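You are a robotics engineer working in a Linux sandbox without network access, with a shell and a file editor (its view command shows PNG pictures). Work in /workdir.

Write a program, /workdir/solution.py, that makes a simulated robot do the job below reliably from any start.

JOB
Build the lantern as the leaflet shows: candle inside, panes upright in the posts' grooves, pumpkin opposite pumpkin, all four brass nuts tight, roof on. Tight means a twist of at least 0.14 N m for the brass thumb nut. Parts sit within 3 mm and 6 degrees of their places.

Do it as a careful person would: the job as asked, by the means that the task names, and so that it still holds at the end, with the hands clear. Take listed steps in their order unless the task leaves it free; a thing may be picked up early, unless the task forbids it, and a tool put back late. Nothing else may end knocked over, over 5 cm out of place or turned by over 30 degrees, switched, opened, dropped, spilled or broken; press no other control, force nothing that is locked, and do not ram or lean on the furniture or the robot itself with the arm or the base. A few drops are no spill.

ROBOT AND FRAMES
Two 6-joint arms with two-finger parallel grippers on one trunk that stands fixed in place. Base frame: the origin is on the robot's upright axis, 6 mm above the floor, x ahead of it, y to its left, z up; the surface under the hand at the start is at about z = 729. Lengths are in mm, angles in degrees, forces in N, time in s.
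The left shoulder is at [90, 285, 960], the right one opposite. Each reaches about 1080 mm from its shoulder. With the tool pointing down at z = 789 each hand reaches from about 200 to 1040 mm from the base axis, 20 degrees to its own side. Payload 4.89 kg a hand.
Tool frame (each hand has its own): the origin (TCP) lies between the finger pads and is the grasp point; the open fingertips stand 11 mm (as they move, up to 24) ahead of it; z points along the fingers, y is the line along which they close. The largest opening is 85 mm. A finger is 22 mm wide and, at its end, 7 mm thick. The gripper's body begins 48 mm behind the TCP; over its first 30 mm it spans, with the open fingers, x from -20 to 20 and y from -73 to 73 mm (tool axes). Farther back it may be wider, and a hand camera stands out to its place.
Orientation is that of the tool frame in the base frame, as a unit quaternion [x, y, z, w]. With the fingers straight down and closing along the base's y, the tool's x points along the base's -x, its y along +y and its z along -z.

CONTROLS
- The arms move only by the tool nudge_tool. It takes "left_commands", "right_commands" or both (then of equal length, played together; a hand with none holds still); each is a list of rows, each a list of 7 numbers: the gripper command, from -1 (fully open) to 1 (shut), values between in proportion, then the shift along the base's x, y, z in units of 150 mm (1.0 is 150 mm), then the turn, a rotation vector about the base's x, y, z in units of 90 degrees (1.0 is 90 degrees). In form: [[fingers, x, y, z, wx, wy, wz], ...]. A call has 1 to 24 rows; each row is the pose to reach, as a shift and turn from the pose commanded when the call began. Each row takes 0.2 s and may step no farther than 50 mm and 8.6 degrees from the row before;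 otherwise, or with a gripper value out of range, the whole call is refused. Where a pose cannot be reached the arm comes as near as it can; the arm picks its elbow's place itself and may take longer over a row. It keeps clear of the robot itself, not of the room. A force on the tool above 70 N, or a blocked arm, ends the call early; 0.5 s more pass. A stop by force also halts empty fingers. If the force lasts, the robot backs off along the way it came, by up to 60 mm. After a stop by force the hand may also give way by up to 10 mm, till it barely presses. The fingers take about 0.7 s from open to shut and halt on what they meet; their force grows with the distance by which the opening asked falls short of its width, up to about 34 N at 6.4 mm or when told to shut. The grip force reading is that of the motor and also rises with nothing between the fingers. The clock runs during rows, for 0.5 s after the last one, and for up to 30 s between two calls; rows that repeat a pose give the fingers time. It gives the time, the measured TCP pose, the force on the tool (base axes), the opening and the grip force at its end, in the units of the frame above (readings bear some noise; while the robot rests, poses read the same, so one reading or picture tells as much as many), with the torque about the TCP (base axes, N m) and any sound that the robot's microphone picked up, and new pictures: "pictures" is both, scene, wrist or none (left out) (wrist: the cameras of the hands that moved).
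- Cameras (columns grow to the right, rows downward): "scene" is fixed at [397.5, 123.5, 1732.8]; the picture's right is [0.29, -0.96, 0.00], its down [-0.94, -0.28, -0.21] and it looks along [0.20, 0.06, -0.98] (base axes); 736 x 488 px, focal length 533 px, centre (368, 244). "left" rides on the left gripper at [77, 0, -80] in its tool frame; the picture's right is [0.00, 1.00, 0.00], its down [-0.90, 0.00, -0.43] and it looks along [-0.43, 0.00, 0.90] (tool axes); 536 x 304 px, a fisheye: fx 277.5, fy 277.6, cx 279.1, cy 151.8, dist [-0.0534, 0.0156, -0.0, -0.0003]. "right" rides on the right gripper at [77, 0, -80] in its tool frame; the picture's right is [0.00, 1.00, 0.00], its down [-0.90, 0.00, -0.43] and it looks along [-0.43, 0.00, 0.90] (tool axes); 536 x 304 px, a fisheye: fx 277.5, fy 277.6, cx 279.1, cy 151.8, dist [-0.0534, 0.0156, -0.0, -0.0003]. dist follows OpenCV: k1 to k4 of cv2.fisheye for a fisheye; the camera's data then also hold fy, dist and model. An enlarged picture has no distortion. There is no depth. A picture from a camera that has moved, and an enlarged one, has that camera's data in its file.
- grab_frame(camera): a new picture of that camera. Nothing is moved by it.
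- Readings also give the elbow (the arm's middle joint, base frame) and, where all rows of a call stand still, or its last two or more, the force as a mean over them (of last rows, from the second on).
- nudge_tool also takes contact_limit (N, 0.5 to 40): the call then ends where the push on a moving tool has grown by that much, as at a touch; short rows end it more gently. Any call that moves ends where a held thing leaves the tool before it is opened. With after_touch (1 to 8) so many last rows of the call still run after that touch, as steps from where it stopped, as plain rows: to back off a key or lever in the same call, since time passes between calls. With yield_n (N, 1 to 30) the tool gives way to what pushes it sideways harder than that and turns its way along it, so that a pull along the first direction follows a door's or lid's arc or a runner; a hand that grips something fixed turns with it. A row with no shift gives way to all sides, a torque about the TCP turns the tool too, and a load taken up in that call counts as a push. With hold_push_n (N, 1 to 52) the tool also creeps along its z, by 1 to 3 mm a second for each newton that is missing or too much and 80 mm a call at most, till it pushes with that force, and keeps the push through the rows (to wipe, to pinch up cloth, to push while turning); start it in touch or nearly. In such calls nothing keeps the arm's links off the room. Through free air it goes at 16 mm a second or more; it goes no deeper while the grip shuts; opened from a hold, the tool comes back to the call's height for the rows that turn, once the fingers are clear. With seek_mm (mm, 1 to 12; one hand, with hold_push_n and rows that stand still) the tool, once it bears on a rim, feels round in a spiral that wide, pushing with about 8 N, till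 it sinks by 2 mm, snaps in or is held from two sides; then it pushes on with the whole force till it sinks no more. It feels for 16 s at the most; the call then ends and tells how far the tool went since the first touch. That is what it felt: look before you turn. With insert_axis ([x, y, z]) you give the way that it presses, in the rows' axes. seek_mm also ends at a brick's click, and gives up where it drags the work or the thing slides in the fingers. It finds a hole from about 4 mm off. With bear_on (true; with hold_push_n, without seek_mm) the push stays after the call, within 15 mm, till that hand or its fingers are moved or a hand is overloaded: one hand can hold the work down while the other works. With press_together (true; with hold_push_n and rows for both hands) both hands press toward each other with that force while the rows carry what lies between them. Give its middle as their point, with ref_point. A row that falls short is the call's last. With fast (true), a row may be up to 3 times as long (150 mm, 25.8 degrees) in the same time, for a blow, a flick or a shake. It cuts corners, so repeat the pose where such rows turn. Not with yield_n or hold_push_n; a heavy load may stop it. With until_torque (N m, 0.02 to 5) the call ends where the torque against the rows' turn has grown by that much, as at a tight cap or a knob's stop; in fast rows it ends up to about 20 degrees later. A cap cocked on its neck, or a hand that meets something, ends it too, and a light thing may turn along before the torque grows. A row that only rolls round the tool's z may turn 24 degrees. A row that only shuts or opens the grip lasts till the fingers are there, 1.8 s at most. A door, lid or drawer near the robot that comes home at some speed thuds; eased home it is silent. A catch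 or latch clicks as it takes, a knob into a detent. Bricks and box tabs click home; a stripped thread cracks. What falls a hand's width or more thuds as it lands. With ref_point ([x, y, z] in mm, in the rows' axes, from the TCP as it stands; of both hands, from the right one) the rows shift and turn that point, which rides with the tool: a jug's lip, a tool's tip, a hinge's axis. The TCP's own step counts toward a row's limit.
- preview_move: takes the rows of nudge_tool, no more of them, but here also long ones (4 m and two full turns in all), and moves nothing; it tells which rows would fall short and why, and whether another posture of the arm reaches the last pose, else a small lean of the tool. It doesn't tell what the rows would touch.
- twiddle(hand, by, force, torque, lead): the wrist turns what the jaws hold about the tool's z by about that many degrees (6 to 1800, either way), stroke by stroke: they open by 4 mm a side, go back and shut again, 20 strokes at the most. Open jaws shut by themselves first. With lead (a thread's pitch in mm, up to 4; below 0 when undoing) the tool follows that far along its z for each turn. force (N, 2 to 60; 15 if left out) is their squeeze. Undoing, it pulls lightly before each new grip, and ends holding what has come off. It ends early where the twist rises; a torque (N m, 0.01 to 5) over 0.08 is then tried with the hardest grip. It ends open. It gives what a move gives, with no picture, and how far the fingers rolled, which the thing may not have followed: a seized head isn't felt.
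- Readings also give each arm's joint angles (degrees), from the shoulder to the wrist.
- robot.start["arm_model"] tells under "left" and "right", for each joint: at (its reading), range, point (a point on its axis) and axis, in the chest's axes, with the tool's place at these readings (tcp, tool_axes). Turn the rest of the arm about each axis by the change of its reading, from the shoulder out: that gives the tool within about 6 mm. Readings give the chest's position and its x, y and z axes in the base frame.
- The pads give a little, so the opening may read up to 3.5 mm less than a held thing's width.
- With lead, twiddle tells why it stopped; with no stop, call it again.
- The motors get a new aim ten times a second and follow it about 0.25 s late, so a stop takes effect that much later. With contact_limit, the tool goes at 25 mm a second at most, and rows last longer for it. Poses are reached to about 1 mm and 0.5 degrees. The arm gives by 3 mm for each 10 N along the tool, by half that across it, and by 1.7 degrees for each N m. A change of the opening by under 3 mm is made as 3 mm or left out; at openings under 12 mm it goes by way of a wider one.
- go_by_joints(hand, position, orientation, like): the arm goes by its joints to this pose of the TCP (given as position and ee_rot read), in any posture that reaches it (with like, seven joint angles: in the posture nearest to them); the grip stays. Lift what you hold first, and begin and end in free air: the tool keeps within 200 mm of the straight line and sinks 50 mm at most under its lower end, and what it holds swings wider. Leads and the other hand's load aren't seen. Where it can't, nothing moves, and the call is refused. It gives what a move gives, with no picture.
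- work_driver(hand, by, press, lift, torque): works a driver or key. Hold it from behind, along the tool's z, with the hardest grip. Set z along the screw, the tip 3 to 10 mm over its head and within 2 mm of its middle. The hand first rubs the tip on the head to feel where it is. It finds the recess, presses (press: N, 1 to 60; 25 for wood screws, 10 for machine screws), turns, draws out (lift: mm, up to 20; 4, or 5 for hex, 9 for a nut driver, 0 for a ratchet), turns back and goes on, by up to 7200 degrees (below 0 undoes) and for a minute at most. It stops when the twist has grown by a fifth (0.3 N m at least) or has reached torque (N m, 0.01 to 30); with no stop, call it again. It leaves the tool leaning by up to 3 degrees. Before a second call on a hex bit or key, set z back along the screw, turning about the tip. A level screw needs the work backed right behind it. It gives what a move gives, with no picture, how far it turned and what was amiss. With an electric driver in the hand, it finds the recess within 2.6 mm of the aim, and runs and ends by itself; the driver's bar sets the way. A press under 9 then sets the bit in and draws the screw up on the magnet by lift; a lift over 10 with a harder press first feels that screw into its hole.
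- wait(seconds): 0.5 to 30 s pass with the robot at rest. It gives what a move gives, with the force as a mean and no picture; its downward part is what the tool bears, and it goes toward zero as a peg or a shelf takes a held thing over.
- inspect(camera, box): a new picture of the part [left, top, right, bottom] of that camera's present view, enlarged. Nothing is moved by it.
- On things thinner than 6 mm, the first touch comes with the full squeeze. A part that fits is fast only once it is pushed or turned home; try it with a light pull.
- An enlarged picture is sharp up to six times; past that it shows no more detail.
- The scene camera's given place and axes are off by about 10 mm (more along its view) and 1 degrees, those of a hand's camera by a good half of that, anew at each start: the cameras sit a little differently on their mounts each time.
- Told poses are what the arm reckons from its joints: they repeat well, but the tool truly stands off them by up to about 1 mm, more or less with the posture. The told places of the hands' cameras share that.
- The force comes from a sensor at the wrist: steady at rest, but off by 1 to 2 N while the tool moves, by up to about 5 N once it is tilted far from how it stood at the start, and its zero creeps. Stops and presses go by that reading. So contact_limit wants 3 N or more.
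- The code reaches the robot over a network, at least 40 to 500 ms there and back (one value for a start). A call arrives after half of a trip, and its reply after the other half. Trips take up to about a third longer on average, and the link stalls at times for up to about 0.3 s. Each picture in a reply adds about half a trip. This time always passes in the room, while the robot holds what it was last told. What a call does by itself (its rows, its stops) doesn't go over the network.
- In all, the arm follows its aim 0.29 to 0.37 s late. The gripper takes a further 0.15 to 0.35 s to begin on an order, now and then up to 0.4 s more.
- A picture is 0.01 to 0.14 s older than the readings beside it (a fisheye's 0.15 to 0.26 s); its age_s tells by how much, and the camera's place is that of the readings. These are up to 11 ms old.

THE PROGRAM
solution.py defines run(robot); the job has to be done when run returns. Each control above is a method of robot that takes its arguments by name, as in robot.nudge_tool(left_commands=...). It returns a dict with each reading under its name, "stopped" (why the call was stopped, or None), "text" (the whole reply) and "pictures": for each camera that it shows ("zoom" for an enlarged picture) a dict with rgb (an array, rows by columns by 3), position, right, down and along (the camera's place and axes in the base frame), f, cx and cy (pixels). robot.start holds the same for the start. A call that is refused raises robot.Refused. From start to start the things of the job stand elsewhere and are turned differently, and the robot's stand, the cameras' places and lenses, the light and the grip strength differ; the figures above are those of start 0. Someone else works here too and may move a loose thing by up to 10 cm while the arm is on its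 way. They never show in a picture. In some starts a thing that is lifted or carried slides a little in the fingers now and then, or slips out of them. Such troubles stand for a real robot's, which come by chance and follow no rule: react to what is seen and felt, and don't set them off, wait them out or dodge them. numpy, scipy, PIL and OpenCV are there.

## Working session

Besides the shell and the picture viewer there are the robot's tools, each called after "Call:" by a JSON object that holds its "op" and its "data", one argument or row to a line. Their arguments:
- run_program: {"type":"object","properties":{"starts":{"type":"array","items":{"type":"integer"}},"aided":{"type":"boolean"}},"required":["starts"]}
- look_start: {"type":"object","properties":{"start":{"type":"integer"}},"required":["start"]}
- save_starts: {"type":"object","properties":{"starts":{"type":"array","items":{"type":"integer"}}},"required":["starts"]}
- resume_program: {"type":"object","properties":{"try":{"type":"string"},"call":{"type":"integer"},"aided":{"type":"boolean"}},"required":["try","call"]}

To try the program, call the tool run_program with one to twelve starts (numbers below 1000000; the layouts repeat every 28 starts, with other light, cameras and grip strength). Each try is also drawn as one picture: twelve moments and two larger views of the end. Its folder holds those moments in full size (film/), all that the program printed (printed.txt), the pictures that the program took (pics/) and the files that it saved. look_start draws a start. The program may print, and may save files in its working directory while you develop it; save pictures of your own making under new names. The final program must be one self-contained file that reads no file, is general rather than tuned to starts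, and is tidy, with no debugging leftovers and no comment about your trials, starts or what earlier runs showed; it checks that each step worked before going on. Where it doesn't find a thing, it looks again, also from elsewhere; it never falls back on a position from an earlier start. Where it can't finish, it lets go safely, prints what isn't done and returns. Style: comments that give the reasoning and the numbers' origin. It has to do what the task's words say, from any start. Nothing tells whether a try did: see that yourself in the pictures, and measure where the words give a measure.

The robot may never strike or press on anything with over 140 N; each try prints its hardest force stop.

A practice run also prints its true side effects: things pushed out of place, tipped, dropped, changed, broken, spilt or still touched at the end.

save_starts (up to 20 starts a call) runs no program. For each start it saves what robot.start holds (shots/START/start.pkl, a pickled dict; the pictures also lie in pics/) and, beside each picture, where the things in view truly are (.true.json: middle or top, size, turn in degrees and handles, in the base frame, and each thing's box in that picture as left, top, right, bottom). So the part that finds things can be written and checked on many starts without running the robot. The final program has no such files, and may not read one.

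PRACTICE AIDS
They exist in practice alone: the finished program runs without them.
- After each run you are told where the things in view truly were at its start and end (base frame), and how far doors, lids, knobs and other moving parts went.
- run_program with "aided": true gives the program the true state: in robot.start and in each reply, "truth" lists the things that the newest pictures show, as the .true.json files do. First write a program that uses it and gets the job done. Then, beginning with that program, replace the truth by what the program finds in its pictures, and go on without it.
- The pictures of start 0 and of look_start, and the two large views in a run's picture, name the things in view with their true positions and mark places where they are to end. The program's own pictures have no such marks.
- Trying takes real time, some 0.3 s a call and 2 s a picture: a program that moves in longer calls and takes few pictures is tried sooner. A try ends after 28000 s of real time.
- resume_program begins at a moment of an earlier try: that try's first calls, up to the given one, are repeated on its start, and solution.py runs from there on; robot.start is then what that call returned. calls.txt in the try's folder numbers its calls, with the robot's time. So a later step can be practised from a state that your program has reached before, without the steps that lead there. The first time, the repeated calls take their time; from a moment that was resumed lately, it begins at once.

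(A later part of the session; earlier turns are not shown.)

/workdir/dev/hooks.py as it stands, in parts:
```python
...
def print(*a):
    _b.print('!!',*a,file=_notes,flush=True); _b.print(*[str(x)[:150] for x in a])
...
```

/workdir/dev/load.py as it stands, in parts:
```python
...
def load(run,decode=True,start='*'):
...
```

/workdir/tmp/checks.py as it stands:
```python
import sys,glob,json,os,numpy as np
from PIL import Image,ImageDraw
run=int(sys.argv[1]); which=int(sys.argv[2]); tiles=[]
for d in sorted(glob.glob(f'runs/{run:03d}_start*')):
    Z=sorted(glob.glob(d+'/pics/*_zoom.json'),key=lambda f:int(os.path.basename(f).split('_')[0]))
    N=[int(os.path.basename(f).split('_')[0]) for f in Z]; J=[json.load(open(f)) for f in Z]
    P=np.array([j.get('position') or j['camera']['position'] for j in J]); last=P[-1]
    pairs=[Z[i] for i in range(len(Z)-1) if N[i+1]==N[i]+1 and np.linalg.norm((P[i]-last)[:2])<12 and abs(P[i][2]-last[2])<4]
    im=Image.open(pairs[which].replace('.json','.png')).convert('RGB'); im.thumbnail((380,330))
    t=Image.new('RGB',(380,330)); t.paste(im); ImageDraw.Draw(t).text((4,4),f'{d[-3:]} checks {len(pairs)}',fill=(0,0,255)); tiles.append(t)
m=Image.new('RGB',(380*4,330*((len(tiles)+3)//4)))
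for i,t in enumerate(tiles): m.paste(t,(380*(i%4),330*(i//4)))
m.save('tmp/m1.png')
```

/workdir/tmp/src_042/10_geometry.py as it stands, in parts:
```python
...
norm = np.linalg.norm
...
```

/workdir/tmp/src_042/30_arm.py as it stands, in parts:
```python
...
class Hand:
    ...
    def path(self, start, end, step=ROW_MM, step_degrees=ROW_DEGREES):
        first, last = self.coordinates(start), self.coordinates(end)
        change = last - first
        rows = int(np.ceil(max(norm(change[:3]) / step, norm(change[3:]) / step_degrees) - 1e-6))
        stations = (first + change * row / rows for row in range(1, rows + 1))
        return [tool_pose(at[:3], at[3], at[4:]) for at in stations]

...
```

View /workdir/tmp/m1.png

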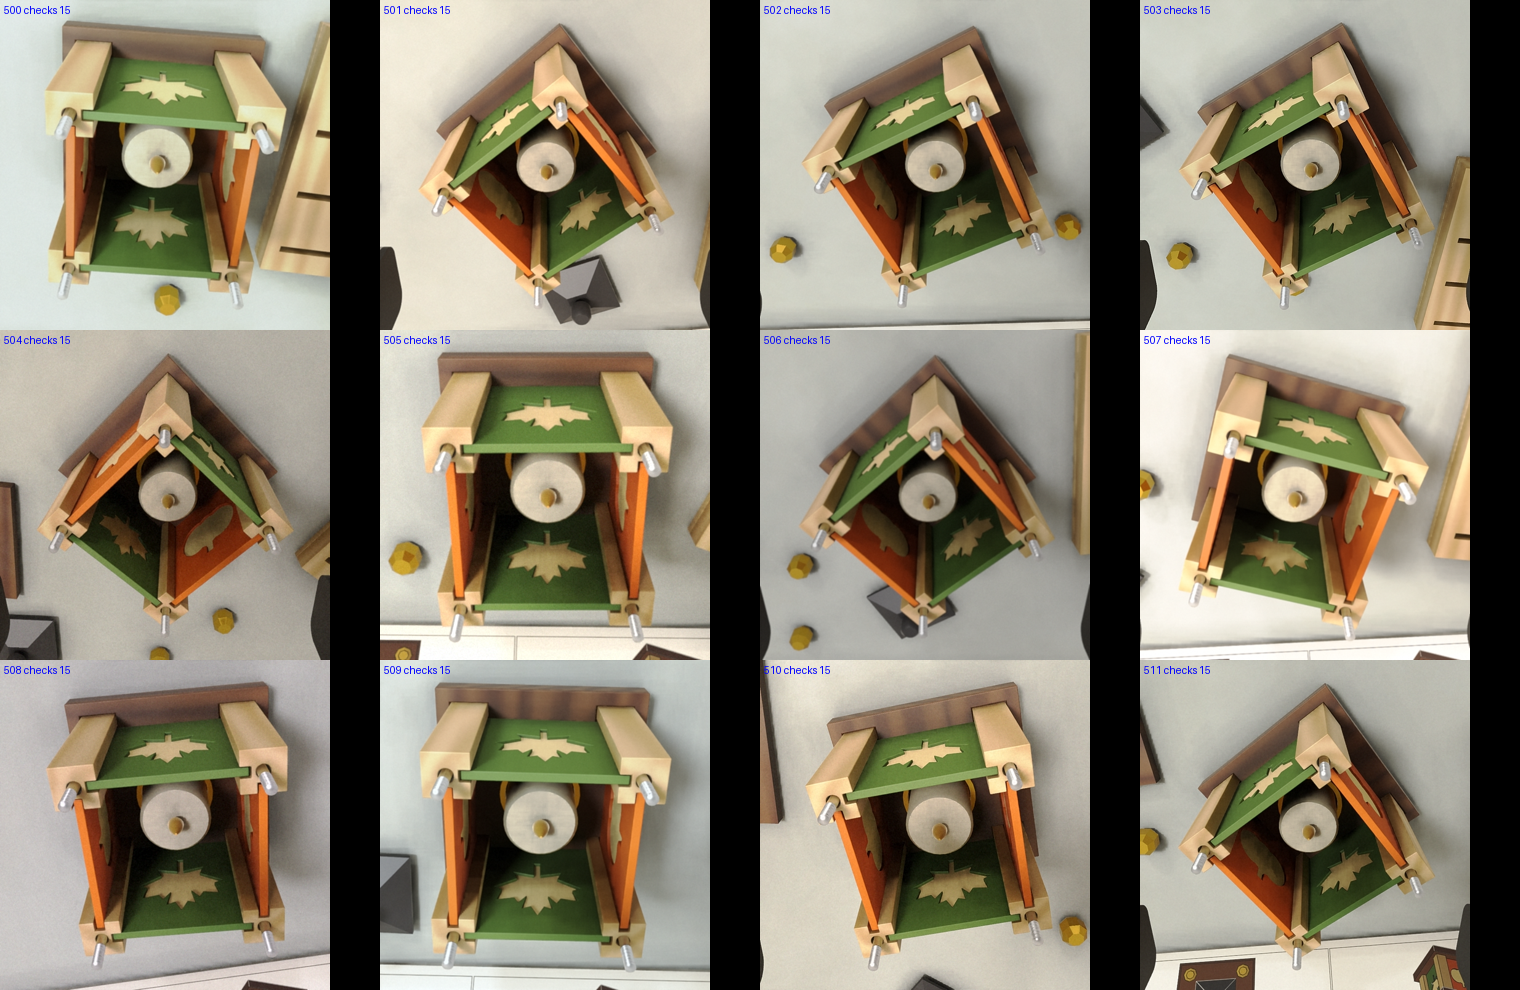

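Call:
{"op": "run_program", "data": {
  "starts": [512,513,514,515,516,517,518,519,520,521,522,523]
}}

```text
start 512: the program ran to its end; ended at 1235 s after 608 calls; force stops 0; side effects: none; picture: runs/043_start512/film.png
truly, at the start (base frame, mm): lantern base middle [704.0, 94.0, 790.0], turned 168.0 degrees; grooved post middle [559.0, 379.0, 773.0], turned -99.0 degrees; grooved post middle [525.0, 431.0, 773.0], turned -10.0 degrees; grooved post middle [653.0, 382.0, 773.0], turned -93.0 degrees; grooved post middle [712.0, 296.0, 773.0], turned 154.0 degrees; pumpkin pane middle [527.0, 261.0, 777.0], turned -78.0 degrees; leaf pane middle [484.0, 252.0, 777.0], turned -78.0 degrees; pumpkin pane middle [570.0, 270.0, 777.0], turned -78.0 degrees; leaf pane middle [613.0, 279.0, 777.0], turned -78.0 degrees; battery candle middle [717.0, -170.0, 758.0], turned -40.0 degrees; lantern frame middle [422.0, -52.0, 733.0], turned -38.0 degrees; lantern roof middle [608.0, -83.0, 748.0], turned 39.0 degrees; brass thumb nut middle [638.0, -1.0, 737.0], turned -52.0 degrees; brass thumb nut middle [745.0, -102.0, 737.0], turned -132.0 degrees; brass thumb nut middle [671.0, -229.0, 737.0], turned 55.0 degrees; brass thumb nut middle [519.0, -241.0, 737.0], turned 151.0 degrees
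truly, at the end (base frame, mm): lantern base middle [704.0, 94.0, 790.0], turned 167.0 degrees; grooved post middle [674.0, 142.0, 787.0], turned -103.0 degrees; grooved post middle [656.0, 64.0, 787.0], turned -13.0 degrees; grooved post middle [735.0, 46.0, 787.0], turned 76.0 degrees; grooved post middle [752.0, 124.0, 787.0], turned 167.0 degrees; pumpkin pane middle [713.0, 133.0, 788.0], turned -13.0 degrees; leaf pane middle [744.0, 85.0, 788.0], turned 77.0 degrees; pumpkin pane middle [695.0, 55.0, 788.0], turned -13.0 degrees; leaf pane middle [665.0, 102.0, 788.0], turned 77.0 degrees; battery candle middle [704.0, 94.0, 776.0], turned -43.0 degrees; lantern frame middle [704.0, 94.0, 837.0], turned -13.0 degrees; lantern roof middle [705.0, 93.0, 857.0], turned 77.0 degrees; brass thumb nut middle [735.0, 46.0, 852.0], turned -87.0 degrees; brass thumb nut middle [674.0, 142.0, 852.0], turned -133.0 degrees; brass thumb nut middle [657.0, 64.0, 852.0], turned 49.0 degrees; brass thumb nut middle [752.0, 124.0, 852.0], turned 138.0 degrees
The lantern is built.

start 513: the program ran to its end; ended at 1531 s after 687 calls; force stops 0; side effects: none; picture: runs/043_start513/film.png
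truly, at the start (base frame, mm): lantern base middle [602.0, 155.0, 794.0], turned 94.0 degrees; grooved post middle [515.0, 404.0, 777.0], turned -105.0 degrees; grooved post middle [519.0, 467.0, 777.0], turned -12.0 degrees; grooved post middle [741.0, 408.0, 777.0], turned -103.0 degrees; grooved post middle [640.0, 415.0, 777.0], turned 138.0 degrees; pumpkin pane middle [599.0, 297.0, 781.0], turned -71.0 degrees; leaf pane middle [557.0, 283.0, 781.0], turned -71.0 degrees; pumpkin pane middle [640.0, 312.0, 781.0], turned -71.0 degrees; leaf pane middle [682.0, 326.0, 781.0], turned -71.0 degrees; battery candle middle [631.0, -164.0, 762.0], turned 154.0 degrees; lantern frame middle [512.0, -78.0, 737.0], turned -81.0 degrees; lantern roof middle [718.0, 58.0, 752.0], turned -2.0 degrees; brass thumb nut middle [461.0, 177.0, 741.0], turned 141.0 degrees; brass thumb nut middle [519.0, 67.0, 741.0], turned -108.0 degrees; brass thumb nut middle [672.0, -23.0, 741.0], turned 32.0 degrees; brass thumb nut middle [614.0, 53.0, 741.0], turned -82.0 degrees
truly, at the end (base frame, mm): lantern base middle [602.0, 154.0, 794.0], turned 93.0 degrees; grooved post middle [559.0, 192.0, 791.0], turned -87.0 degrees; grooved post middle [564.0, 112.0, 791.0], turned 94.0 degrees; grooved post middle [644.0, 117.0, 791.0], turned 93.0 degrees; pumpkin pane middle [603.0, 115.0, 792.0], turned 4.0 degrees; pumpkin pane middle [598.0, 194.0, 792.0], turned 3.0 degrees; leaf pane middle [561.0, 153.0, 792.0], turned 94.0 degrees; lantern frame middle [602.0, 155.0, 841.0], turned -87.0 degrees; lantern roof middle [601.0, 155.0, 861.0], turned 3.0 degrees; brass thumb nut middle [644.0, 117.0, 856.0], turned 95.0 degrees; brass thumb nut middle [639.0, 197.0, 856.0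], turned -163.0 degrees; brass thumb nut middle [559.0, 192.0, 856.0], turned 17.0 degrees; brass thumb nut middle [564.0, 112.0, 856.0], turned -163.0 degrees; tail feather middle [583.0, -452.0, 785.0], turned -87.0 degrees; tail feather middle [581.0, -408.0, 785.0], turned -87.0 degrees; tail feather middle [640.0, -471.0, 785.0], turned -87.0 degrees
Setback: the left hand did not arrive: stopped in row 10 (left hand): the held thing left the tool; the commanded pose is now the measured one.
Setback: the left hand did not arrive: stopped in row 5 (left hand): the held thing left the tool; the commanded pose is now the measured one.
Setback: the nut is not as it was seen.
The lantern is built.

start 514: the program ran to its end; ended at 1306 s after 553 calls; force stops 0; side effects: none; picture: runs/043_start514/film.png
truly, at the start (base frame, mm): lantern base middle [666.0, 223.0, 792.0], turned -86.0 degrees; grooved post middle [551.0, 451.0, 774.0], turned -72.0 degrees; grooved post middle [607.0, 539.0, 774.0], turned 26.0 degrees; grooved post middle [818.0, 494.0, 774.0], turned -101.0 degrees; grooved post middle [589.0, 590.0, 774.0], turned -169.0 degrees; pumpkin pane middle [566.0, 357.0, 778.0], turned -90.0 degrees; leaf pane middle [522.0, 357.0, 778.0], turned -90.0 degrees; pumpkin pane middle [610.0, 357.0, 778.0], turned -90.0 degrees; leaf pane middle [654.0, 356.0, 778.0], turned -90.0 degrees; battery candle middle [729.0, -23.0, 760.0], turned -19.0 degrees; lantern frame middle [491.0, 39.0, 734.0], turned -119.0 degrees; lantern roof middle [491.0, 206.0, 750.0], turned -121.0 degrees; brass thumb nut middle [664.0, 104.0, 739.0], turned -49.0 degrees; brass thumb nut middle [673.0, -31.0, 739.0], turned -127.0 degrees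; brass thumb nut middle [803.0, -100.0, 739.0], turned 16.0 degrees; brass thumb nut middle [759.0, 100.0, 739.0], turned -69.0 degrees
truly, at the end (base frame, mm): lantern base middle [665.0, 222.0, 792.0], turned -88.0 degrees; grooved post middle [624.0, 260.0, 789.0], turned -88.0 degrees; grooved post middle [627.0, 180.0, 789.0], turned 2.0 degrees; grooved post middle [703.0, 264.0, 789.0], turned -178.0 degrees; grooved post middle [707.0, 184.0, 789.0], turned 93.0 degrees; pumpkin pane middle [663.0, 262.0, 790.0], turned -178.0 degrees; leaf pane middle [704.0, 224.0, 790.0], turned 92.0 degrees; pumpkin pane middle [666.0, 182.0, 790.0], turned -178.0 degrees; leaf pane middle [625.0, 220.0, 790.0], turned 92.0 degrees; battery candle middle [664.0, 222.0, 777.0], turned -18.0 degrees; lantern frame middle [665.0, 222.0, 839.0], turned -87.0 degrees; lantern roof middle [665.0, 223.0, 858.0], turned -88.0 degrees; brass thumb nut middle [627.0, 180.0, 853.0], turned -120.0 degrees; brass thumb nut middle [704.0, 263.0, 853.0], turned -121.0 degrees; brass thumb nut middle [624.0, 260.0, 853.0], turned 17.0 degrees; brass thumb nut middle [707.0, 183.0, 853.0], turned -75.0 degrees
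The lantern is built.

start 515: the program ran to its end; ended at 1181 s after 582 calls; force stops 0; side effects: none; picture: runs/043_start515/film.png
truly, at the start (base frame, mm): lantern base middle [536.0, 116.0, 802.0], turned -154.0 degrees; grooved post middle [559.0, 418.0, 784.0], turned -68.0 degrees; grooved post middle [612.0, 425.0, 784.0], turned -27.0 degrees; grooved post middle [755.0, 366.0, 784.0], turned -86.0 degrees; grooved post middle [748.0, 430.0, 784.0], turned -147.0 degrees; pumpkin pane middle [606.0, 314.0, 788.0], turned -86.0 degrees; leaf pane middle [562.0, 311.0, 788.0], turned -86.0 degrees; pumpkin pane middle [650.0, 317.0, 788.0], turned -86.0 degrees; leaf pane middle [694.0, 319.0, 788.0], turned -86.0 degrees; battery candle middle [750.0, -56.0, 770.0], turned 109.0 degrees; lantern frame middle [578.0, -56.0, 744.0], turned -89.0 degrees; lantern roof middle [682.0, 205.0, 760.0], turned 70.0 degrees; brass thumb nut middle [746.0, -3.0, 749.0], turned 0.0 degrees; brass thumb nut middle [576.0, -142.0, 749.0], turned -158.0 degrees; brass thumb nut middle [422.0, -14.0, 749.0], turned -166.0 degrees; brass thumb nut middle [686.0, -107.0, 749.0], turned 19.0 degrees
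truly, at the end (base frame, mm): lantern base middle [537.0, 116.0, 802.0], turned -155.0 degrees; grooved post middle [555.0, 170.0, 799.0], turned -154.0 degrees; grooved post middle [518.0, 63.0, 799.0], turned 25.0 degrees; grooved post middle [590.0, 98.0, 799.0], turned 116.0 degrees; grooved post middle [483.0, 136.0, 799.0], turned -64.0 degrees; pumpkin pane middle [553.0, 80.0, 800.0], turned 26.0 degrees; leaf pane middle [500.0, 100.0, 800.0], turned -64.0 degrees; pumpkin pane middle [519.0, 152.0, 800.0], turned 26.0 degrees; leaf pane middle [573.0, 134.0, 800.0], turned -64.0 degrees; battery candle middle [536.0, 117.0, 787.0], turned 134.0 degrees; lantern frame middle [536.0, 117.0, 849.0], turned -64.0 degrees; lantern roof middle [537.0, 117.0, 868.0], turned 116.0 degrees; brass thumb nut middle [484.0, 135.0, 863.0], turned -50.0 degrees; brass thumb nut middle [518.0, 63.0, 863.0], turned 173.0 degrees; brass thumb nut middle [590.0, 97.0, 863.0], turned 174.0 degrees; brass thumb nut middle [556.0, 170.0, 863.0], turned -7.0 degrees
Setback: the candle is not as it was seen.
The lantern is built.

start 516: the program ran to its end; ended at 1248 s after 634 calls; force stops 0; side effects: none; picture: runs/043_start516/film.png
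truly, at the start (base frame, mm): lantern base middle [655.0, 220.0, 800.0], turned 10.0 degrees; grooved post middle [531.0, 368.0, 782.0], turned -113.0 degrees; grooved post middle [508.0, 447.0, 782.0], turned -27.0 degrees; grooved post middle [577.0, 467.0, 782.0], turned -106.0 degrees; grooved post middle [823.0, 476.0, 782.0], turned 168.0 degrees; pumpkin pane middle [630.0, 367.0, 786.0], turned -80.0 degrees; leaf pane middle [587.0, 359.0, 786.0], turned -80.0 degrees; pumpkin pane middle [674.0, 375.0, 786.0], turned -80.0 degrees; leaf pane middle [717.0, 383.0, 786.0], turned -80.0 degrees; battery candle middle [400.0, 16.0, 768.0], turned -48.0 degrees; lantern frame middle [677.0, 13.0, 742.0], turned -64.0 degrees; lantern roof middle [859.0, -73.0, 758.0], turned -96.0 degrees; brass thumb nut middle [508.0, 247.0, 747.0], turned -120.0 degrees; brass thumb nut middle [793.0, -69.0, 747.0], turned 177.0 degrees; brass thumb nut middle [385.0, 73.0, 747.0], turned -25.0 degrees; brass thumb nut middle [498.0, -11.0, 747.0], turned 27.0 degrees
truly, at the end (base frame, mm): lantern base middle [657.0, 219.0, 800.0], turned 8.0 degrees; grooved post middle [702.0, 185.0, 797.0], turned 97.0 degrees; grooved post middle [623.0, 174.0, 797.0], turned 7.0 degrees; grooved post middle [612.0, 253.0, 797.0], turned -81.0 degrees; grooved post middle [692.0, 263.0, 797.0], turned -172.0 degrees; pumpkin pane middle [662.0, 179.0, 798.0], turned 8.0 degrees; leaf pane middle [697.0, 224.0, 798.0], turned -83.0 degrees; pumpkin pane middle [651.0, 258.0, 798.0], turned 8.0 degrees; leaf pane middle [618.0, 214.0, 798.0], turned -82.0 degrees; battery candle middle [656.0, 218.0, 785.0], turned -22.0 degrees; lantern frame middle [657.0, 219.0, 847.0],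 turned -82.0 degrees; lantern roof middle [657.0, 219.0, 866.0], turned -82.0 degrees; brass thumb nut middle [623.0, 174.0, 861.0], turned -113.0 degrees; brass thumb nut middle [702.0, 185.0, 861.0], turned -156.0 degrees; brass thumb nut middle [612.0, 253.0, 861.0], turned -22.0 degrees; brass thumb nut middle [691.0, 264.0, 861.0], turned 22.0 degrees
The lantern is built.

start 517: the program ran to its end; ended at 1325 s after 696 calls; force stops 0; side effects: none; picture: runs/043_start517/film.png
truly, at the start (base frame, mm): lantern base middle [693.0, 157.0, 804.0], turned 54.0 degrees; grooved post middle [565.0, 463.0, 787.0], turned -83.0 degrees; grooved post middle [717.0, 376.0, 787.0], turned 17.0 degrees; grooved post middle [648.0, 427.0, 787.0], turned -66.0 degrees; grooved post middle [729.0, 433.0, 787.0], turned -166.0 degrees; pumpkin pane middle [549.0, 323.0, 791.0], turned -76.0 degrees; leaf pane middle [506.0, 312.0, 791.0], turned -76.0 degrees; pumpkin pane middle [592.0, 333.0, 791.0], turned -76.0 degrees; leaf pane middle [635.0, 344.0, 791.0], turned -76.0 degrees; battery candle middle [841.0, -112.0, 773.0], turned -164.0 degrees; lantern frame middle [470.0, 30.0, 747.0], turned 107.0 degrees; lantern roof middle [749.0, 21.0, 763.0], turned 178.0 degrees; brass thumb nut middle [580.0, -140.0, 752.0], turned -9.0 degrees; brass thumb nut middle [522.0, 197.0, 752.0], turned 133.0 degrees; brass thumb nut middle [636.0, -73.0, 752.0], turned 126.0 degrees; brass thumb nut middle [732.0, -119.0, 752.0], turned -85.0 degrees
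truly, at the end (base frame, mm): lantern base middle [695.0, 160.0, 804.0], turned 53.0 degrees; grooved post middle [687.0, 216.0, 802.0], turned -127.0 degrees; grooved post middle [703.0, 104.0, 802.0], turned 53.0 degrees; grooved post middle [751.0, 168.0, 802.0], turned 142.0 degrees; grooved post middle [639.0, 152.0, 802.0], turned -37.0 degrees; pumpkin pane middle [719.0, 192.0, 803.0], turned -37.0 degrees; pumpkin pane middle [671.0, 129.0, 803.0], turned -36.0 degrees; leaf pane middle [664.0, 184.0, 803.0], turned 53.0 degrees; lantern frame middle [695.0, 160.0, 852.0], turned 54.0 degrees; lantern roof middle [695.0, 160.0, 871.0], turned 143.0 degrees; brass thumb nut middle [639.0, 152.0, 866.0], turned -67.0 degrees; brass thumb nut middle [703.0, 104.0, 866.0], turned 116.0 degrees; brass thumb nut middle [751.0, 168.0, 866.0], turned 113.0 degrees; brass thumb nut middle [687.0, 216.0, 866.0], turned -63.0 degrees; tail feather middle [537.0, -445.0, 795.0], turned -93.0 degrees; tail feather middle [592.0, -470.0, 795.0], turned -93.0 degrees
Setback: the frame is not as it was seen.
Setback: the left hand did not arrive: stopped in row 6 (left hand): the held thing left the tool; the commanded pose is now the measured one.
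The lantern is built.

start 518: the program ran to its end; ended at 1481 s after 659 calls; force stops 0; side effects: none; picture: runs/043_start518/film.png
truly, at the start (base frame, mm): lantern base middle [528.0, 209.0, 788.0], turned -99.0 degrees; grooved post middle [501.0, 325.0, 771.0], turned -63.0 degrees; grooved post middle [510.0, 535.0, 771.0], turned -6.0 degrees; grooved post middle [654.0, 496.0, 771.0], turned -65.0 degrees; grooved post middle [590.0, 488.0, 771.0], turned -178.0 degrees; pumpkin pane middle [602.0, 364.0, 775.0], turned -67.0 degrees; leaf pane middle [561.0, 347.0, 775.0], turned -67.0 degrees; pumpkin pane middle [642.0, 381.0, 775.0], turned -67.0 degrees; leaf pane middle [683.0, 399.0, 775.0], turned -67.0 degrees; battery candle middle [755.0, 64.0, 756.0], turned 49.0 degrees; lantern frame middle [529.0, 7.0, 731.0], turned -35.0 degrees; lantern roof middle [671.0, 42.0, 746.0], turned 65.0 degrees; brass thumb nut middle [774.0, 213.0, 735.0], turned -70.0 degrees; brass thumb nut middle [661.0, 128.0, 735.0], turned -40.0 degrees; brass thumb nut middle [812.0, -30.0, 735.0], turned 134.0 degrees; brass thumb nut middle [727.0, -98.0, 735.0], turned -154.0 degrees
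truly, at the end (base frame, mm): lantern base middle [528.0, 209.0, 788.0], turned -102.0 degrees; grooved post middle [558.0, 161.0, 785.0], turned 78.0 degrees; grooved post middle [480.0, 179.0, 785.0], turned -13.0 degrees; grooved post middle [497.0, 257.0, 785.0], turned -101.0 degrees; grooved post middle [575.0, 239.0, 785.0], turned 168.0 degrees; pumpkin pane middle [536.0, 248.0, 786.0], turned -13.0 degrees; leaf pane middle [567.0, 201.0, 786.0], turned 78.0 degrees; pumpkin pane middle [519.0, 170.0, 786.0], turned -13.0 degrees; leaf pane middle [489.0, 217.0, 786.0], turned 78.0 degrees; lantern frame middle [528.0, 209.0, 835.0], turned -12.0 degrees; lantern roof middle [527.0, 209.0, 855.0], turned -12.0 degrees; brass thumb nut middle [480.0, 179.0, 850.0], turned -86.0 degrees; brass thumb nut middle [497.0, 257.0, 850.0], turned -87.0 degrees; brass thumb nut middle [558.0, 162.0, 850.0], turned 92.0 degrees; brass thumb nut middle [575.0, 240.0, 850.0], turned -178.0 degrees; pane holder middle [623.0, 373.0, 737.0], turned -67.0 degrees
Setback: the left hand did not arrive: stopped in row 6 (left hand): the held thing left the tool; the commanded pose is now the measured one.
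The lantern is built.

start 519: the program ran to its end; ended at 1303 s after 625 calls; force stops 0; side effects: none; picture: runs/043_start519/film.png
truly, at the start (base frame, mm): lantern base middle [537.0, 141.0, 798.0], turned -117.0 degrees; grooved post middle [548.0, 441.0, 781.0], turned -89.0 degrees; grooved post middle [582.0, 520.0, 781.0], turned -6.0 degrees; grooved post middle [668.0, 460.0, 781.0], turned -101.0 degrees; grooved post middle [825.0, 491.0, 781.0], turned 172.0 degrees; pumpkin pane middle [649.0, 322.0, 785.0], turned -102.0 degrees; leaf pane middle [606.0, 332.0, 785.0], turned -102.0 degrees; pumpkin pane middle [692.0, 313.0, 785.0], turned -102.0 degrees; leaf pane middle [735.0, 303.0, 785.0], turned -102.0 degrees; battery candle middle [542.0, -173.0, 766.0], turned 11.0 degrees; lantern frame middle [460.0, -18.0, 741.0], turned -106.0 degrees; lantern roof middle [690.0, -34.0, 756.0], turned 111.0 degrees; brass thumb nut middle [692.0, 108.0, 745.0], turned 31.0 degrees; brass thumb nut middle [660.0, -106.0, 745.0], turned 46.0 degrees; brass thumb nut middle [603.0, -15.0, 745.0], turned -34.0 degrees; brass thumb nut middle [645.0, 136.0, 745.0], turned 113.0 degrees
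truly, at the end (base frame, mm): lantern base middle [536.0, 142.0, 798.0], turned -119.0 degrees; grooved post middle [482.0, 126.0, 795.0], turned -29.0 degrees; grooved post middle [552.0, 88.0, 795.0], turned 61.0 degrees; grooved post middle [520.0, 197.0, 795.0], turned -118.0 degrees; grooved post middle [591.0, 159.0, 795.0], turned 152.0 degrees; pumpkin pane middle [555.0, 178.0, 796.0], turned 151.0 degrees; leaf pane middle [502.0, 162.0, 796.0], turned -118.0 degrees; pumpkin pane middle [516.0, 107.0, 796.0], turned 152.0 degrees; leaf pane middle [571.0, 124.0, 796.0], turned -118.0 degrees; battery candle middle [536.0, 143.0, 784.0], turned -16.0 degrees; lantern frame middle [537.0, 142.0, 845.0], turned -118.0 degrees; lantern roof middle [537.0, 142.0, 865.0], turned 61.0 degrees; brass thumb nut middle [591.0, 158.0, 860.0], turned -11.0 degrees; brass thumb nut middle [552.0, 88.0, 860.0], turned 31.0 degrees; brass thumb nut middle [520.0, 197.0, 860.0], turned -10.0 degrees; brass thumb nut middle [482.0, 127.0, 860.0], turned 121.0 degrees
Setback: the nut is not as it was seen.
The lantern is built.

start 520: the program ran to its end; ended at 1335 s after 607 calls; force stops 0; side effects: none; picture: runs/043_start520/film.png
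truly, at the start (base frame, mm): lantern base middle [474.0, 265.0, 806.0], turned 138.0 degrees; grooved post middle [483.0, 433.0, 789.0], turned -78.0 degrees; grooved post middle [486.0, 492.0, 789.0], turned -4.0 degrees; grooved post middle [687.0, 480.0, 789.0], turned -70.0 degrees; grooved post middle [575.0, 609.0, 789.0], turned 171.0 degrees; pumpkin pane middle [627.0, 404.0, 793.0], turned -86.0 degrees; leaf pane middle [584.0, 401.0, 793.0], turned -86.0 degrees; pumpkin pane middle [671.0, 406.0, 793.0], turned -86.0 degrees; leaf pane middle [715.0, 409.0, 793.0], turned -86.0 degrees; battery candle middle [501.0, 97.0, 774.0], turned 82.0 degrees; lantern frame middle [654.0, 263.0, 749.0], turned 97.0 degrees; lantern roof middle [614.0, 40.0, 764.0], turned -6.0 degrees; brass thumb nut middle [642.0, 130.0, 753.0], turned -104.0 degrees; brass thumb nut middle [453.0, 5.0, 753.0], turned 147.0 degrees; brass thumb nut middle [745.0, -117.0, 753.0], turned 27.0 degrees; brass thumb nut middle [704.0, 48.0, 753.0], turned -138.0 degrees
truly, at the end (base frame, mm): lantern base middle [477.0, 267.0, 806.0], turned 136.0 degrees; grooved post middle [476.0, 324.0, 803.0], turned -133.0 degrees; grooved post middle [420.0, 266.0, 803.0], turned -45.0 degrees; grooved post middle [478.0, 210.0, 803.0], turned 46.0 degrees; grooved post middle [533.0, 267.0, 803.0], turned 136.0 degrees; pumpkin pane middle [449.0, 239.0, 804.0], turned -44.0 degrees; leaf pane middle [506.0, 239.0, 804.0], turned 46.0 degrees; leaf pane middle [448.0, 294.0, 804.0], turned 45.0 degrees; lantern frame middle [477.0, 267.0, 853.0], turned 46.0 degrees; lantern roof middle [477.0, 267.0, 873.0], turned -45.0 degrees; brass thumb nut middle [533.0, 268.0, 868.0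], turned -121.0 degrees; brass thumb nut middle [478.0, 210.0, 868.0], turned 152.0 degrees; brass thumb nut middle [420.0, 266.0, 868.0], turned 16.0 degrees; brass thumb nut middle [476.0, 323.0, 868.0], turned -167.0 degrees
Setback: the nut is not as it was seen.
The lantern is built.

start 521: the program ran to its end; ended at 1391 s after 687 calls; force stops 0; side effects: none; picture: runs/043_start521/film.png
truly, at the start (base frame, mm): lantern base middle [560.0, 151.0, 788.0], turned -148.0 degrees; grooved post middle [540.0, 448.0, 771.0], turned -74.0 degrees; grooved post middle [501.0, 526.0, 771.0], turned 45.0 degrees; grooved post middle [582.0, 462.0, 771.0], turned -101.0 degrees; grooved post middle [640.0, 464.0, 771.0], turned 177.0 degrees; pumpkin pane middle [553.0, 297.0, 775.0], turned -90.0 degrees; leaf pane middle [509.0, 297.0, 775.0], turned -90.0 degrees; pumpkin pane middle [597.0, 298.0, 775.0], turned -90.0 degrees; leaf pane middle [641.0, 298.0, 775.0], turned -90.0 degrees; battery candle middle [716.0, 294.0, 756.0], turned 167.0 degrees; lantern frame middle [431.0, -85.0, 731.0], turned 32.0 degrees; lantern roof middle [801.0, -95.0, 746.0], turned -48.0 degrees; brass thumb nut middle [722.0, 120.0, 735.0], turned -112.0 degrees; brass thumb nut middle [709.0, -146.0, 735.0], turned -41.0 degrees; brass thumb nut middle [656.0, -68.0, 735.0], turned 0.0 degrees; brass thumb nut middle [593.0, 15.0, 735.0], turned -123.0 degrees
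truly, at the end (base frame, mm): lantern base middle [562.0, 152.0, 788.0], turned -149.0 degrees; grooved post middle [617.0, 138.0, 785.0], turned 121.0 degrees; grooved post middle [548.0, 97.0, 785.0], turned 31.0 degrees; grooved post middle [507.0, 166.0, 785.0], turned -59.0 degrees; grooved post middle [575.0, 206.0, 785.0], turned -149.0 degrees; pumpkin pane middle [582.0, 117.0, 786.0], turned 31.0 degrees; leaf pane middle [527.0, 132.0, 786.0], turned -59.0 degrees; pumpkin pane middle [541.0, 185.0, 786.0], turned 31.0 degrees; leaf pane middle [596.0, 172.0, 786.0], turned -59.0 degrees; lantern frame middle [562.0, 152.0, 835.0], turned 31.0 degrees; lantern roof middle [562.0, 152.0, 855.0], turned -59.0 degrees; brass thumb nut middle [548.0, 97.0, 850.0], turned -90.0 degrees; brass thumb nut middle [507.0, 165.0, 850.0], turned -44.0 degrees; brass thumb nut middle [576.0, 207.0, 850.0], turned -2.0 degrees; brass thumb nut middle [617.0, 138.0, 850.0], turned -133.0 degrees; tail feather middle [592.0, -408.0, 779.0], turned -89.0 degrees
Setback: the left hand did not arrive: stopped in row 8 (left hand): the held thing left the tool; the commanded pose is now the measured one.
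Setback: the nut is not as it was seen.
The lantern is built.

start 522: the program ran to its end; ended at 1442 s after 709 calls; force stops 0; side effects: none; picture: runs/043_start522/film.png
truly, at the start (base frame, mm): lantern base middle [576.0, 216.0, 799.0], turned 114.0 degrees; grooved post middle [498.0, 424.0, 782.0], turned -82.0 degrees; grooved post middle [698.0, 577.0, 782.0], turned 19.0 degrees; grooved post middle [727.0, 465.0, 782.0], turned -86.0 degrees; grooved post middle [618.0, 611.0, 782.0], turned 146.0 degrees; pumpkin pane middle [617.0, 360.0, 786.0], turned -86.0 degrees; leaf pane middle [573.0, 358.0, 786.0], turned -86.0 degrees; pumpkin pane middle [661.0, 363.0, 786.0], turned -86.0 degrees; leaf pane middle [704.0, 366.0, 786.0], turned -86.0 degrees; battery candle middle [703.0, 183.0, 767.0], turned -144.0 degrees; lantern frame middle [602.0, -23.0, 742.0], turned 1.0 degrees; lantern roof middle [721.0, 7.0, 757.0], turned -168.0 degrees; brass thumb nut middle [772.0, -123.0, 746.0], turned 122.0 degrees; brass thumb nut middle [585.0, -115.0, 746.0], turned -131.0 degrees; brass thumb nut middle [479.0, -128.0, 746.0], turned -108.0 degrees; brass thumb nut middle [466.0, 0.0, 746.0], turned 38.0 degrees
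truly, at the end (base frame, mm): lantern base middle [577.0, 215.0, 799.0], turned 113.0 degrees; grooved post middle [598.0, 267.0, 796.0], turned -157.0 degrees; grooved post middle [555.0, 163.0, 796.0], turned 22.0 degrees; grooved post middle [524.0, 237.0, 796.0], turned -67.0 degrees; grooved post middle [629.0, 193.0, 796.0], turned 113.0 degrees; pumpkin pane middle [561.0, 252.0, 797.0], turned 22.0 degrees; pumpkin pane middle [591.0, 178.0, 797.0], turned 22.0 degrees; leaf pane middle [540.0, 200.0, 797.0], turned -67.0 degrees; lantern frame middle [577.0, 215.0, 846.0], turned 23.0 degrees; lantern roof middle [577.0, 215.0, 866.0], turned -157.0 degrees; brass thumb nut middle [555.0, 163.0, 861.0], turned 127.0 degrees; brass thumb nut middle [598.0, 267.0, 861.0], turned -99.0 degrees; brass thumb nut middle [524.0, 237.0, 861.0], turned -145.0 degrees; brass thumb nut middle [629.0, 194.0, 861.0], turned -144.0 degrees; tail feather middle [592.0, -384.0, 790.0], turned -87.0 degrees
Setback: the candle is not as it was seen.
Setback: the left hand did not arrive: stopped in row 8 (left hand): the held thing left the tool; the commanded pose is now the measured one.
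The lantern is built.

start 523: the program ran to its end; ended at 1407 s after 689 calls; force stops 0; side effects: none; picture: runs/043_start523/film.png
truly, at the start (base frame, mm): lantern base middle [695.0, 177.0, 792.0], turned -12.0 degrees; grooved post middle [620.0, 462.0, 774.0], turned -100.0 degrees; grooved post middle [579.0, 400.0, 774.0], turned -4.0 degrees; grooved post middle [562.0, 329.0, 774.0], turned -54.0 degrees; grooved post middle [803.0, 487.0, 774.0], turned -169.0 degrees; pumpkin pane middle [672.0, 375.0, 778.0], turned -87.0 degrees; leaf pane middle [628.0, 372.0, 778.0], turned -87.0 degrees; pumpkin pane middle [716.0, 377.0, 778.0], turned -87.0 degrees; leaf pane middle [760.0, 379.0, 778.0], turned -87.0 degrees; battery candle middle [777.0, -76.0, 760.0], turned -107.0 degrees; lantern frame middle [614.0, -29.0, 734.0], turned -78.0 degrees; lantern roof middle [751.0, 41.0, 750.0], turned 26.0 degrees; brass thumb nut middle [485.0, 181.0, 739.0], turned -54.0 degrees; brass thumb nut middle [723.0, -72.0, 739.0], turned 173.0 degrees; brass thumb nut middle [473.0, 52.0, 739.0], turned 112.0 degrees; brass thumb nut middle [566.0, -162.0, 739.0], turned 98.0 degrees
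truly, at the end (base frame, mm): lantern base middle [698.0, 176.0, 792.0], turned -15.0 degrees; grooved post middle [670.0, 225.0, 789.0], turned -105.0 degrees; grooved post middle [726.0, 127.0, 789.0], turned 75.0 degrees; grooved post middle [649.0, 148.0, 789.0], turned -15.0 degrees; grooved post middle [747.0, 204.0, 789.0], turned 165.0 degrees; pumpkin pane middle [708.0, 214.0, 790.0], turned -15.0 degrees; leaf pane middle [659.0, 186.0, 790.0], turned 75.0 degrees; pumpkin pane middle [687.0, 138.0, 790.0], turned -15.0 degrees; leaf pane middle [737.0, 165.0, 790.0], turned 75.0 degrees; battery candle middle [697.0, 176.0, 777.0], turned -127.0 degrees; lantern frame middle [698.0, 176.0, 839.0], turned -105.0 degrees; lantern roof middle [698.0, 176.0, 858.0], turned 75.0 degrees; brass thumb nut middle [669.0, 225.0, 853.0], turned -92.0 degrees; brass thumb nut middle [726.0, 127.0, 853.0], turned 135.0 degrees; brass thumb nut middle [649.0, 147.0, 853.0], turned 90.0 degrees; brass thumb nut middle [746.0, 204.0, 853.0], turned 89.0 degrees
The lantern is built.
```

```bash
cd /workdir && python3 tmp/checks.py 43 -7
```

```text
(no output)
```

View /workdir/tmp/m1.png

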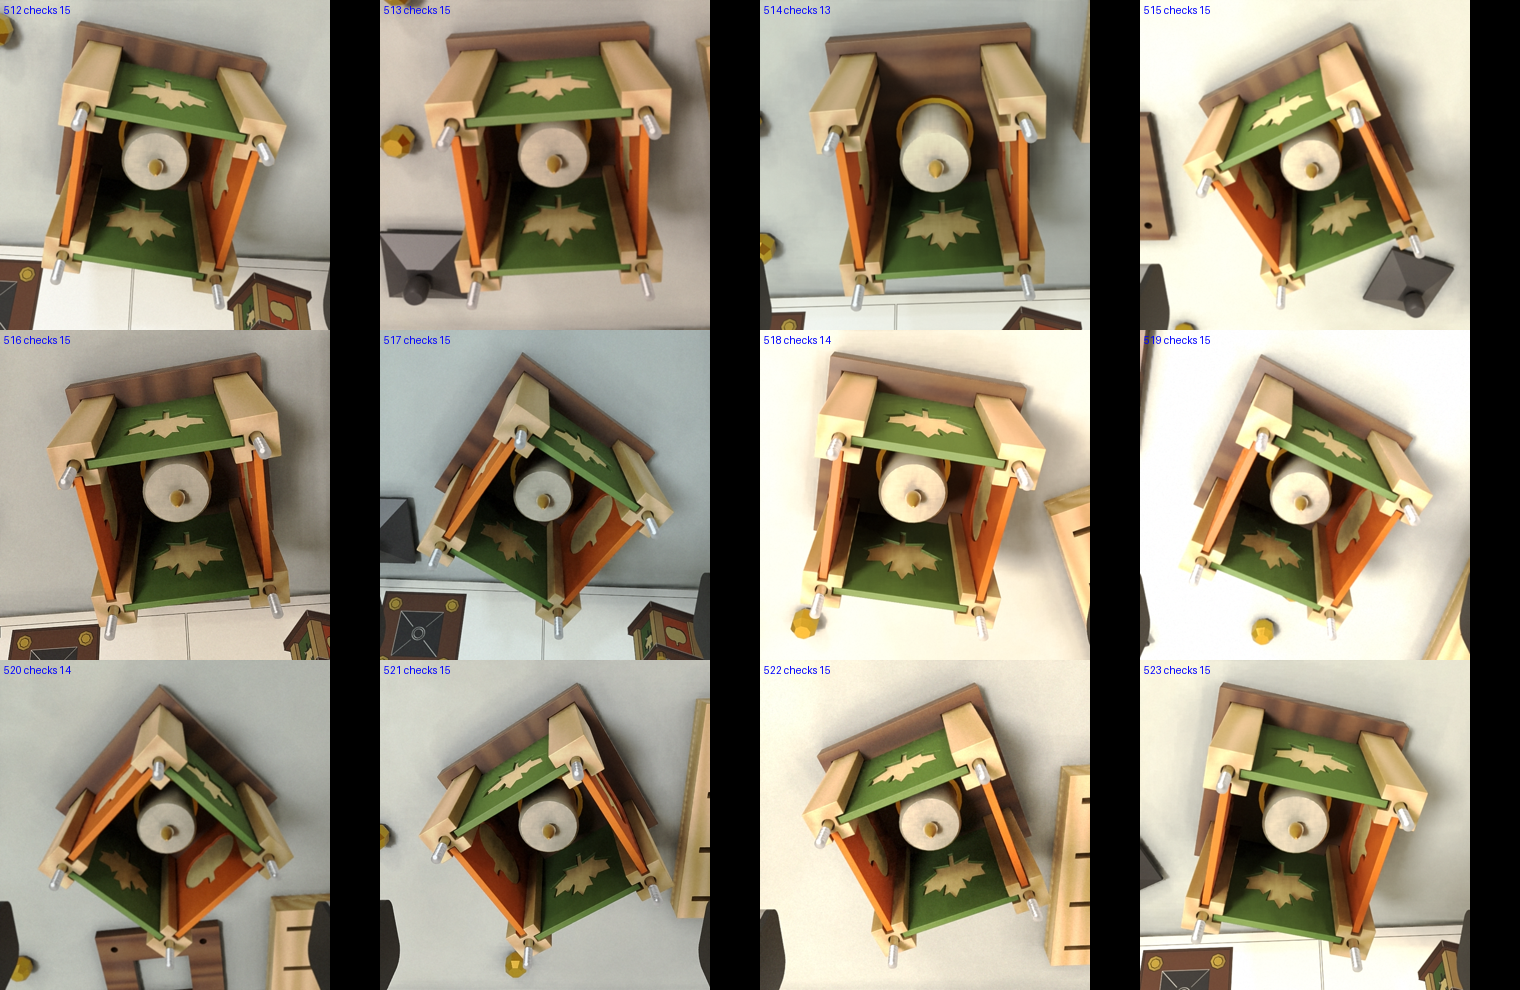

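```bash
cd /workdir; python3 - <<'E'
import glob,json,os,numpy as np
from PIL import Image,ImageDraw
tiles=[]
for s in (514,518,520,513):
    d=f'runs/043_start{s}'
    Z=sorted(glob.glob(d+'/pics/*_zoom.json'),key=lambda f:int(os.path.basename(f).split('_')[0]))
    N=[int(os.path.basename(f).split('_')[0]) for f in Z]; J=[json.load(open(f)) for f in Z]
    P=np.array([j.get('position') or j['camera']['position'] for j in J]); last=P[-1]
    I=[i for i in range(len(Z)-1) if np.linalg.norm(P[i+1]-P[i])<8 and np.linalg.norm((P[i]-last)[:2])<30 and abs(P[i][2]-last[2])<12]
    print(s,len(I),[(N[i],round(float(P[i][2]-last[2]),1)) for i in I])
    for i in ([I[-7]] if s==514 else I[1:5]+[I[-7]] if s==513 else []):
        im=Image.open(Z[i].replace('.json','.png')).convert('RGB'); im.thumbnail((480,440))
        t=Image.new('RGB',(480,440)); t.paste(im); ImageDraw.Draw(t).text((4,4),f'{s} {N[i]}',fill=(0,0,255)); tiles.append(t)
m=Image.new('RGB',(480*3,880))
for i,t in enumerate(tiles): m.paste(t,(480*(i%3),440*(i//3)))
m.save('tmp/m1.png')
E
```

```text
514 16 [(34, 7.0), (121, 0.3), (149, 0.6), (181, 0.7), (208, 0.3), (233, 0.3), (256, 0.5), (278, 0.3), (303, 0.6), (326, 1.3), (351, 0.9), (444, 2.1), (492, 2.1), (538, 1.7), (587, 1.5), (611, 0.1)]
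518 16 [(34, 10.1), (121, -0.6), (150, -0.4), (177, -0.4), (203, 0.0), (232, -0.6), (255, 0.4), (282, -0.4), (304, 0.3), (330, 0.1), (356, -0.3), (430, 0.4), (504, 0.2), (580, 0.6), (655, 0.5), (719, 0.0)]
520 15 [(119, -0.2), (179, 0.0), (207, -0.1), (233, 0.2), (284, 0.5), (310, 0.1), (335, 0.2), (359, 0.0), (382, -0.5), (407, -0.2), (504, 1.1), (552, 1.3), (597, 1.9), (641, 1.1), (667, 0.1)]
513 15 [(121, -0.9), (194, 0.7), (225, 0.2), (272, -0.5), (325, 0.4), (347, -0.3), (369, -0.3), (391, 0.2), (453, 0.0), (477, 0.5), (523, 0.2), (568, 1.1), (661, 1.5), (726, 1.2), (750, 0.0)]
```

View /workdir/tmp/m1.png

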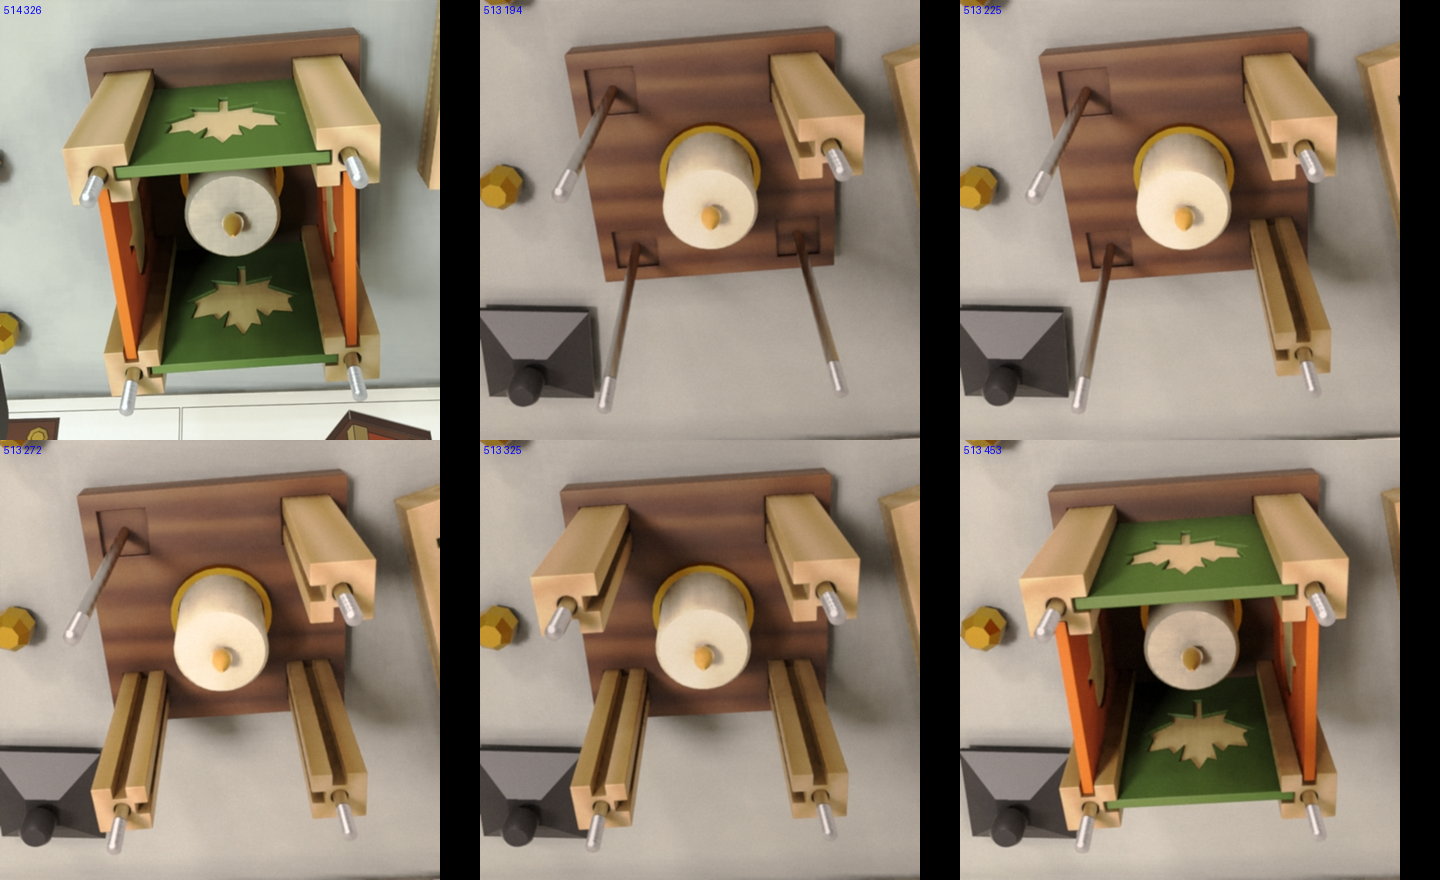

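```bash
cd /workdir && cat dev/replay.py && cat dev/rec.py && ls runs/041_start115 && for r in 38 39 40 41; do python3 dev/digest.py $r -q 2>/dev/null | grep -i -E "^==|start|post.*(tilt|lying)" | cut -c1-120 | head -30; done | head -70
```

```text
"""replay.py run start [module]: runs the program on the logged replies, as long as it makes the same calls"""
import sys,pickle,resource,time,cv2,runpy,numpy as np
run,start=map(int,sys.argv[1:3]); M=runpy.run_path(sys.argv[3] if len(sys.argv)>3 else '/workdir/dev/lib.py')
f=open(f'/workdir/runs/{run:03d}_start{start}/log.pkl','rb')
class End(Exception): pass
def nxt():
    if not f.peek(1): raise End('log ends')
    n,name,kw,r,_=pickle.load(f)
    for p in r['pictures'].values(): p['rgb']=cv2.imdecode(p['rgb'],1)
    return n,name,kw,r
class R:
    class Refused(Exception): pass
    start=nxt()[3]; n=0; worst=0; peak=0
    def __getattr__(s,name):
        def call(**kw):
            m=resource.getrusage(0).ru_maxrss//1024
            if m>R.peak+25: R.peak=m; print(f'{R.n}:{m}MB',end=' ')
            R.n,nm,k,r=nxt()
            if nm!=name or set(k)!=set(kw): raise End(f'differs {nm} {name}')
            for key in k:
                if 'commands' in key:
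                    if len(k[key])!=len(kw[key]): raise End('rows differ')
                    R.worst=max(R.worst,abs(np.array(k[key])-kw[key]).max())
            return r
        return call
M['Job'].note=lambda *a:None; M['Job'].checkpoint=lambda *a:None
try: M['run'](R())
except End as e: print(e)
print('calls',R.n,'worst',R.worst,'MB',resource.getrusage(0).ru_maxrss//1024,'cpu',round(time.process_time()))

import pickle as _pickle, sys as _sys
class Rec:
    """dev only: records each call and reply"""
    def __init__(s,robot,keep_rgb=False):
        s._r=robot; s.start=robot.start; s.Refused=robot.Refused; s._f=open('log.pkl','wb'); s.n=0; s.keep=keep_rgb; s.tag=None
        s._dump('start',{},robot.start)
    def _dump(s,name,kw,r):
        import cv2
        r=dict(r); pics={}
        for c,p in (r.get('pictures') or {}).items():
            p=dict(p); p['rgb']=cv2.imencode('.png',p['rgb'])[1]; pics[c]=p
        r['pictures']=pics
        _pickle.dump((s.n,name,kw,r,s.tag),s._f); s._f.flush()
    def __getattr__(s,name):
        fn=getattr(s._r,name)
        def call(**kw):
            r=fn(**kw); s.n+=1; s.last=r; s._dump(name,kw,r); return r
        return call
calls.txt
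film
film.png
fits.pkl
log.pkl
notes.txt
pics
printed.txt
solution.py
states.pkl
== 038_start94
== 038_start95
== 038_start96
== 038_start97
== 039_start105
== 039_start118
== 040_start100
== 040_start101
== 040_start102
== 040_start103
== 040_start104
== 040_start105
== 040_start106
== 040_start107
== 040_start109
== 040_start136
== 040_start98
== 040_start99
== 041_start110
== 041_start111
== 041_start112
== 041_start113
== 041_start114
== 041_start115
== 041_start116
== 041_start117
== 041_start118
== 041_start119
== 041_start120
== 041_start121
```

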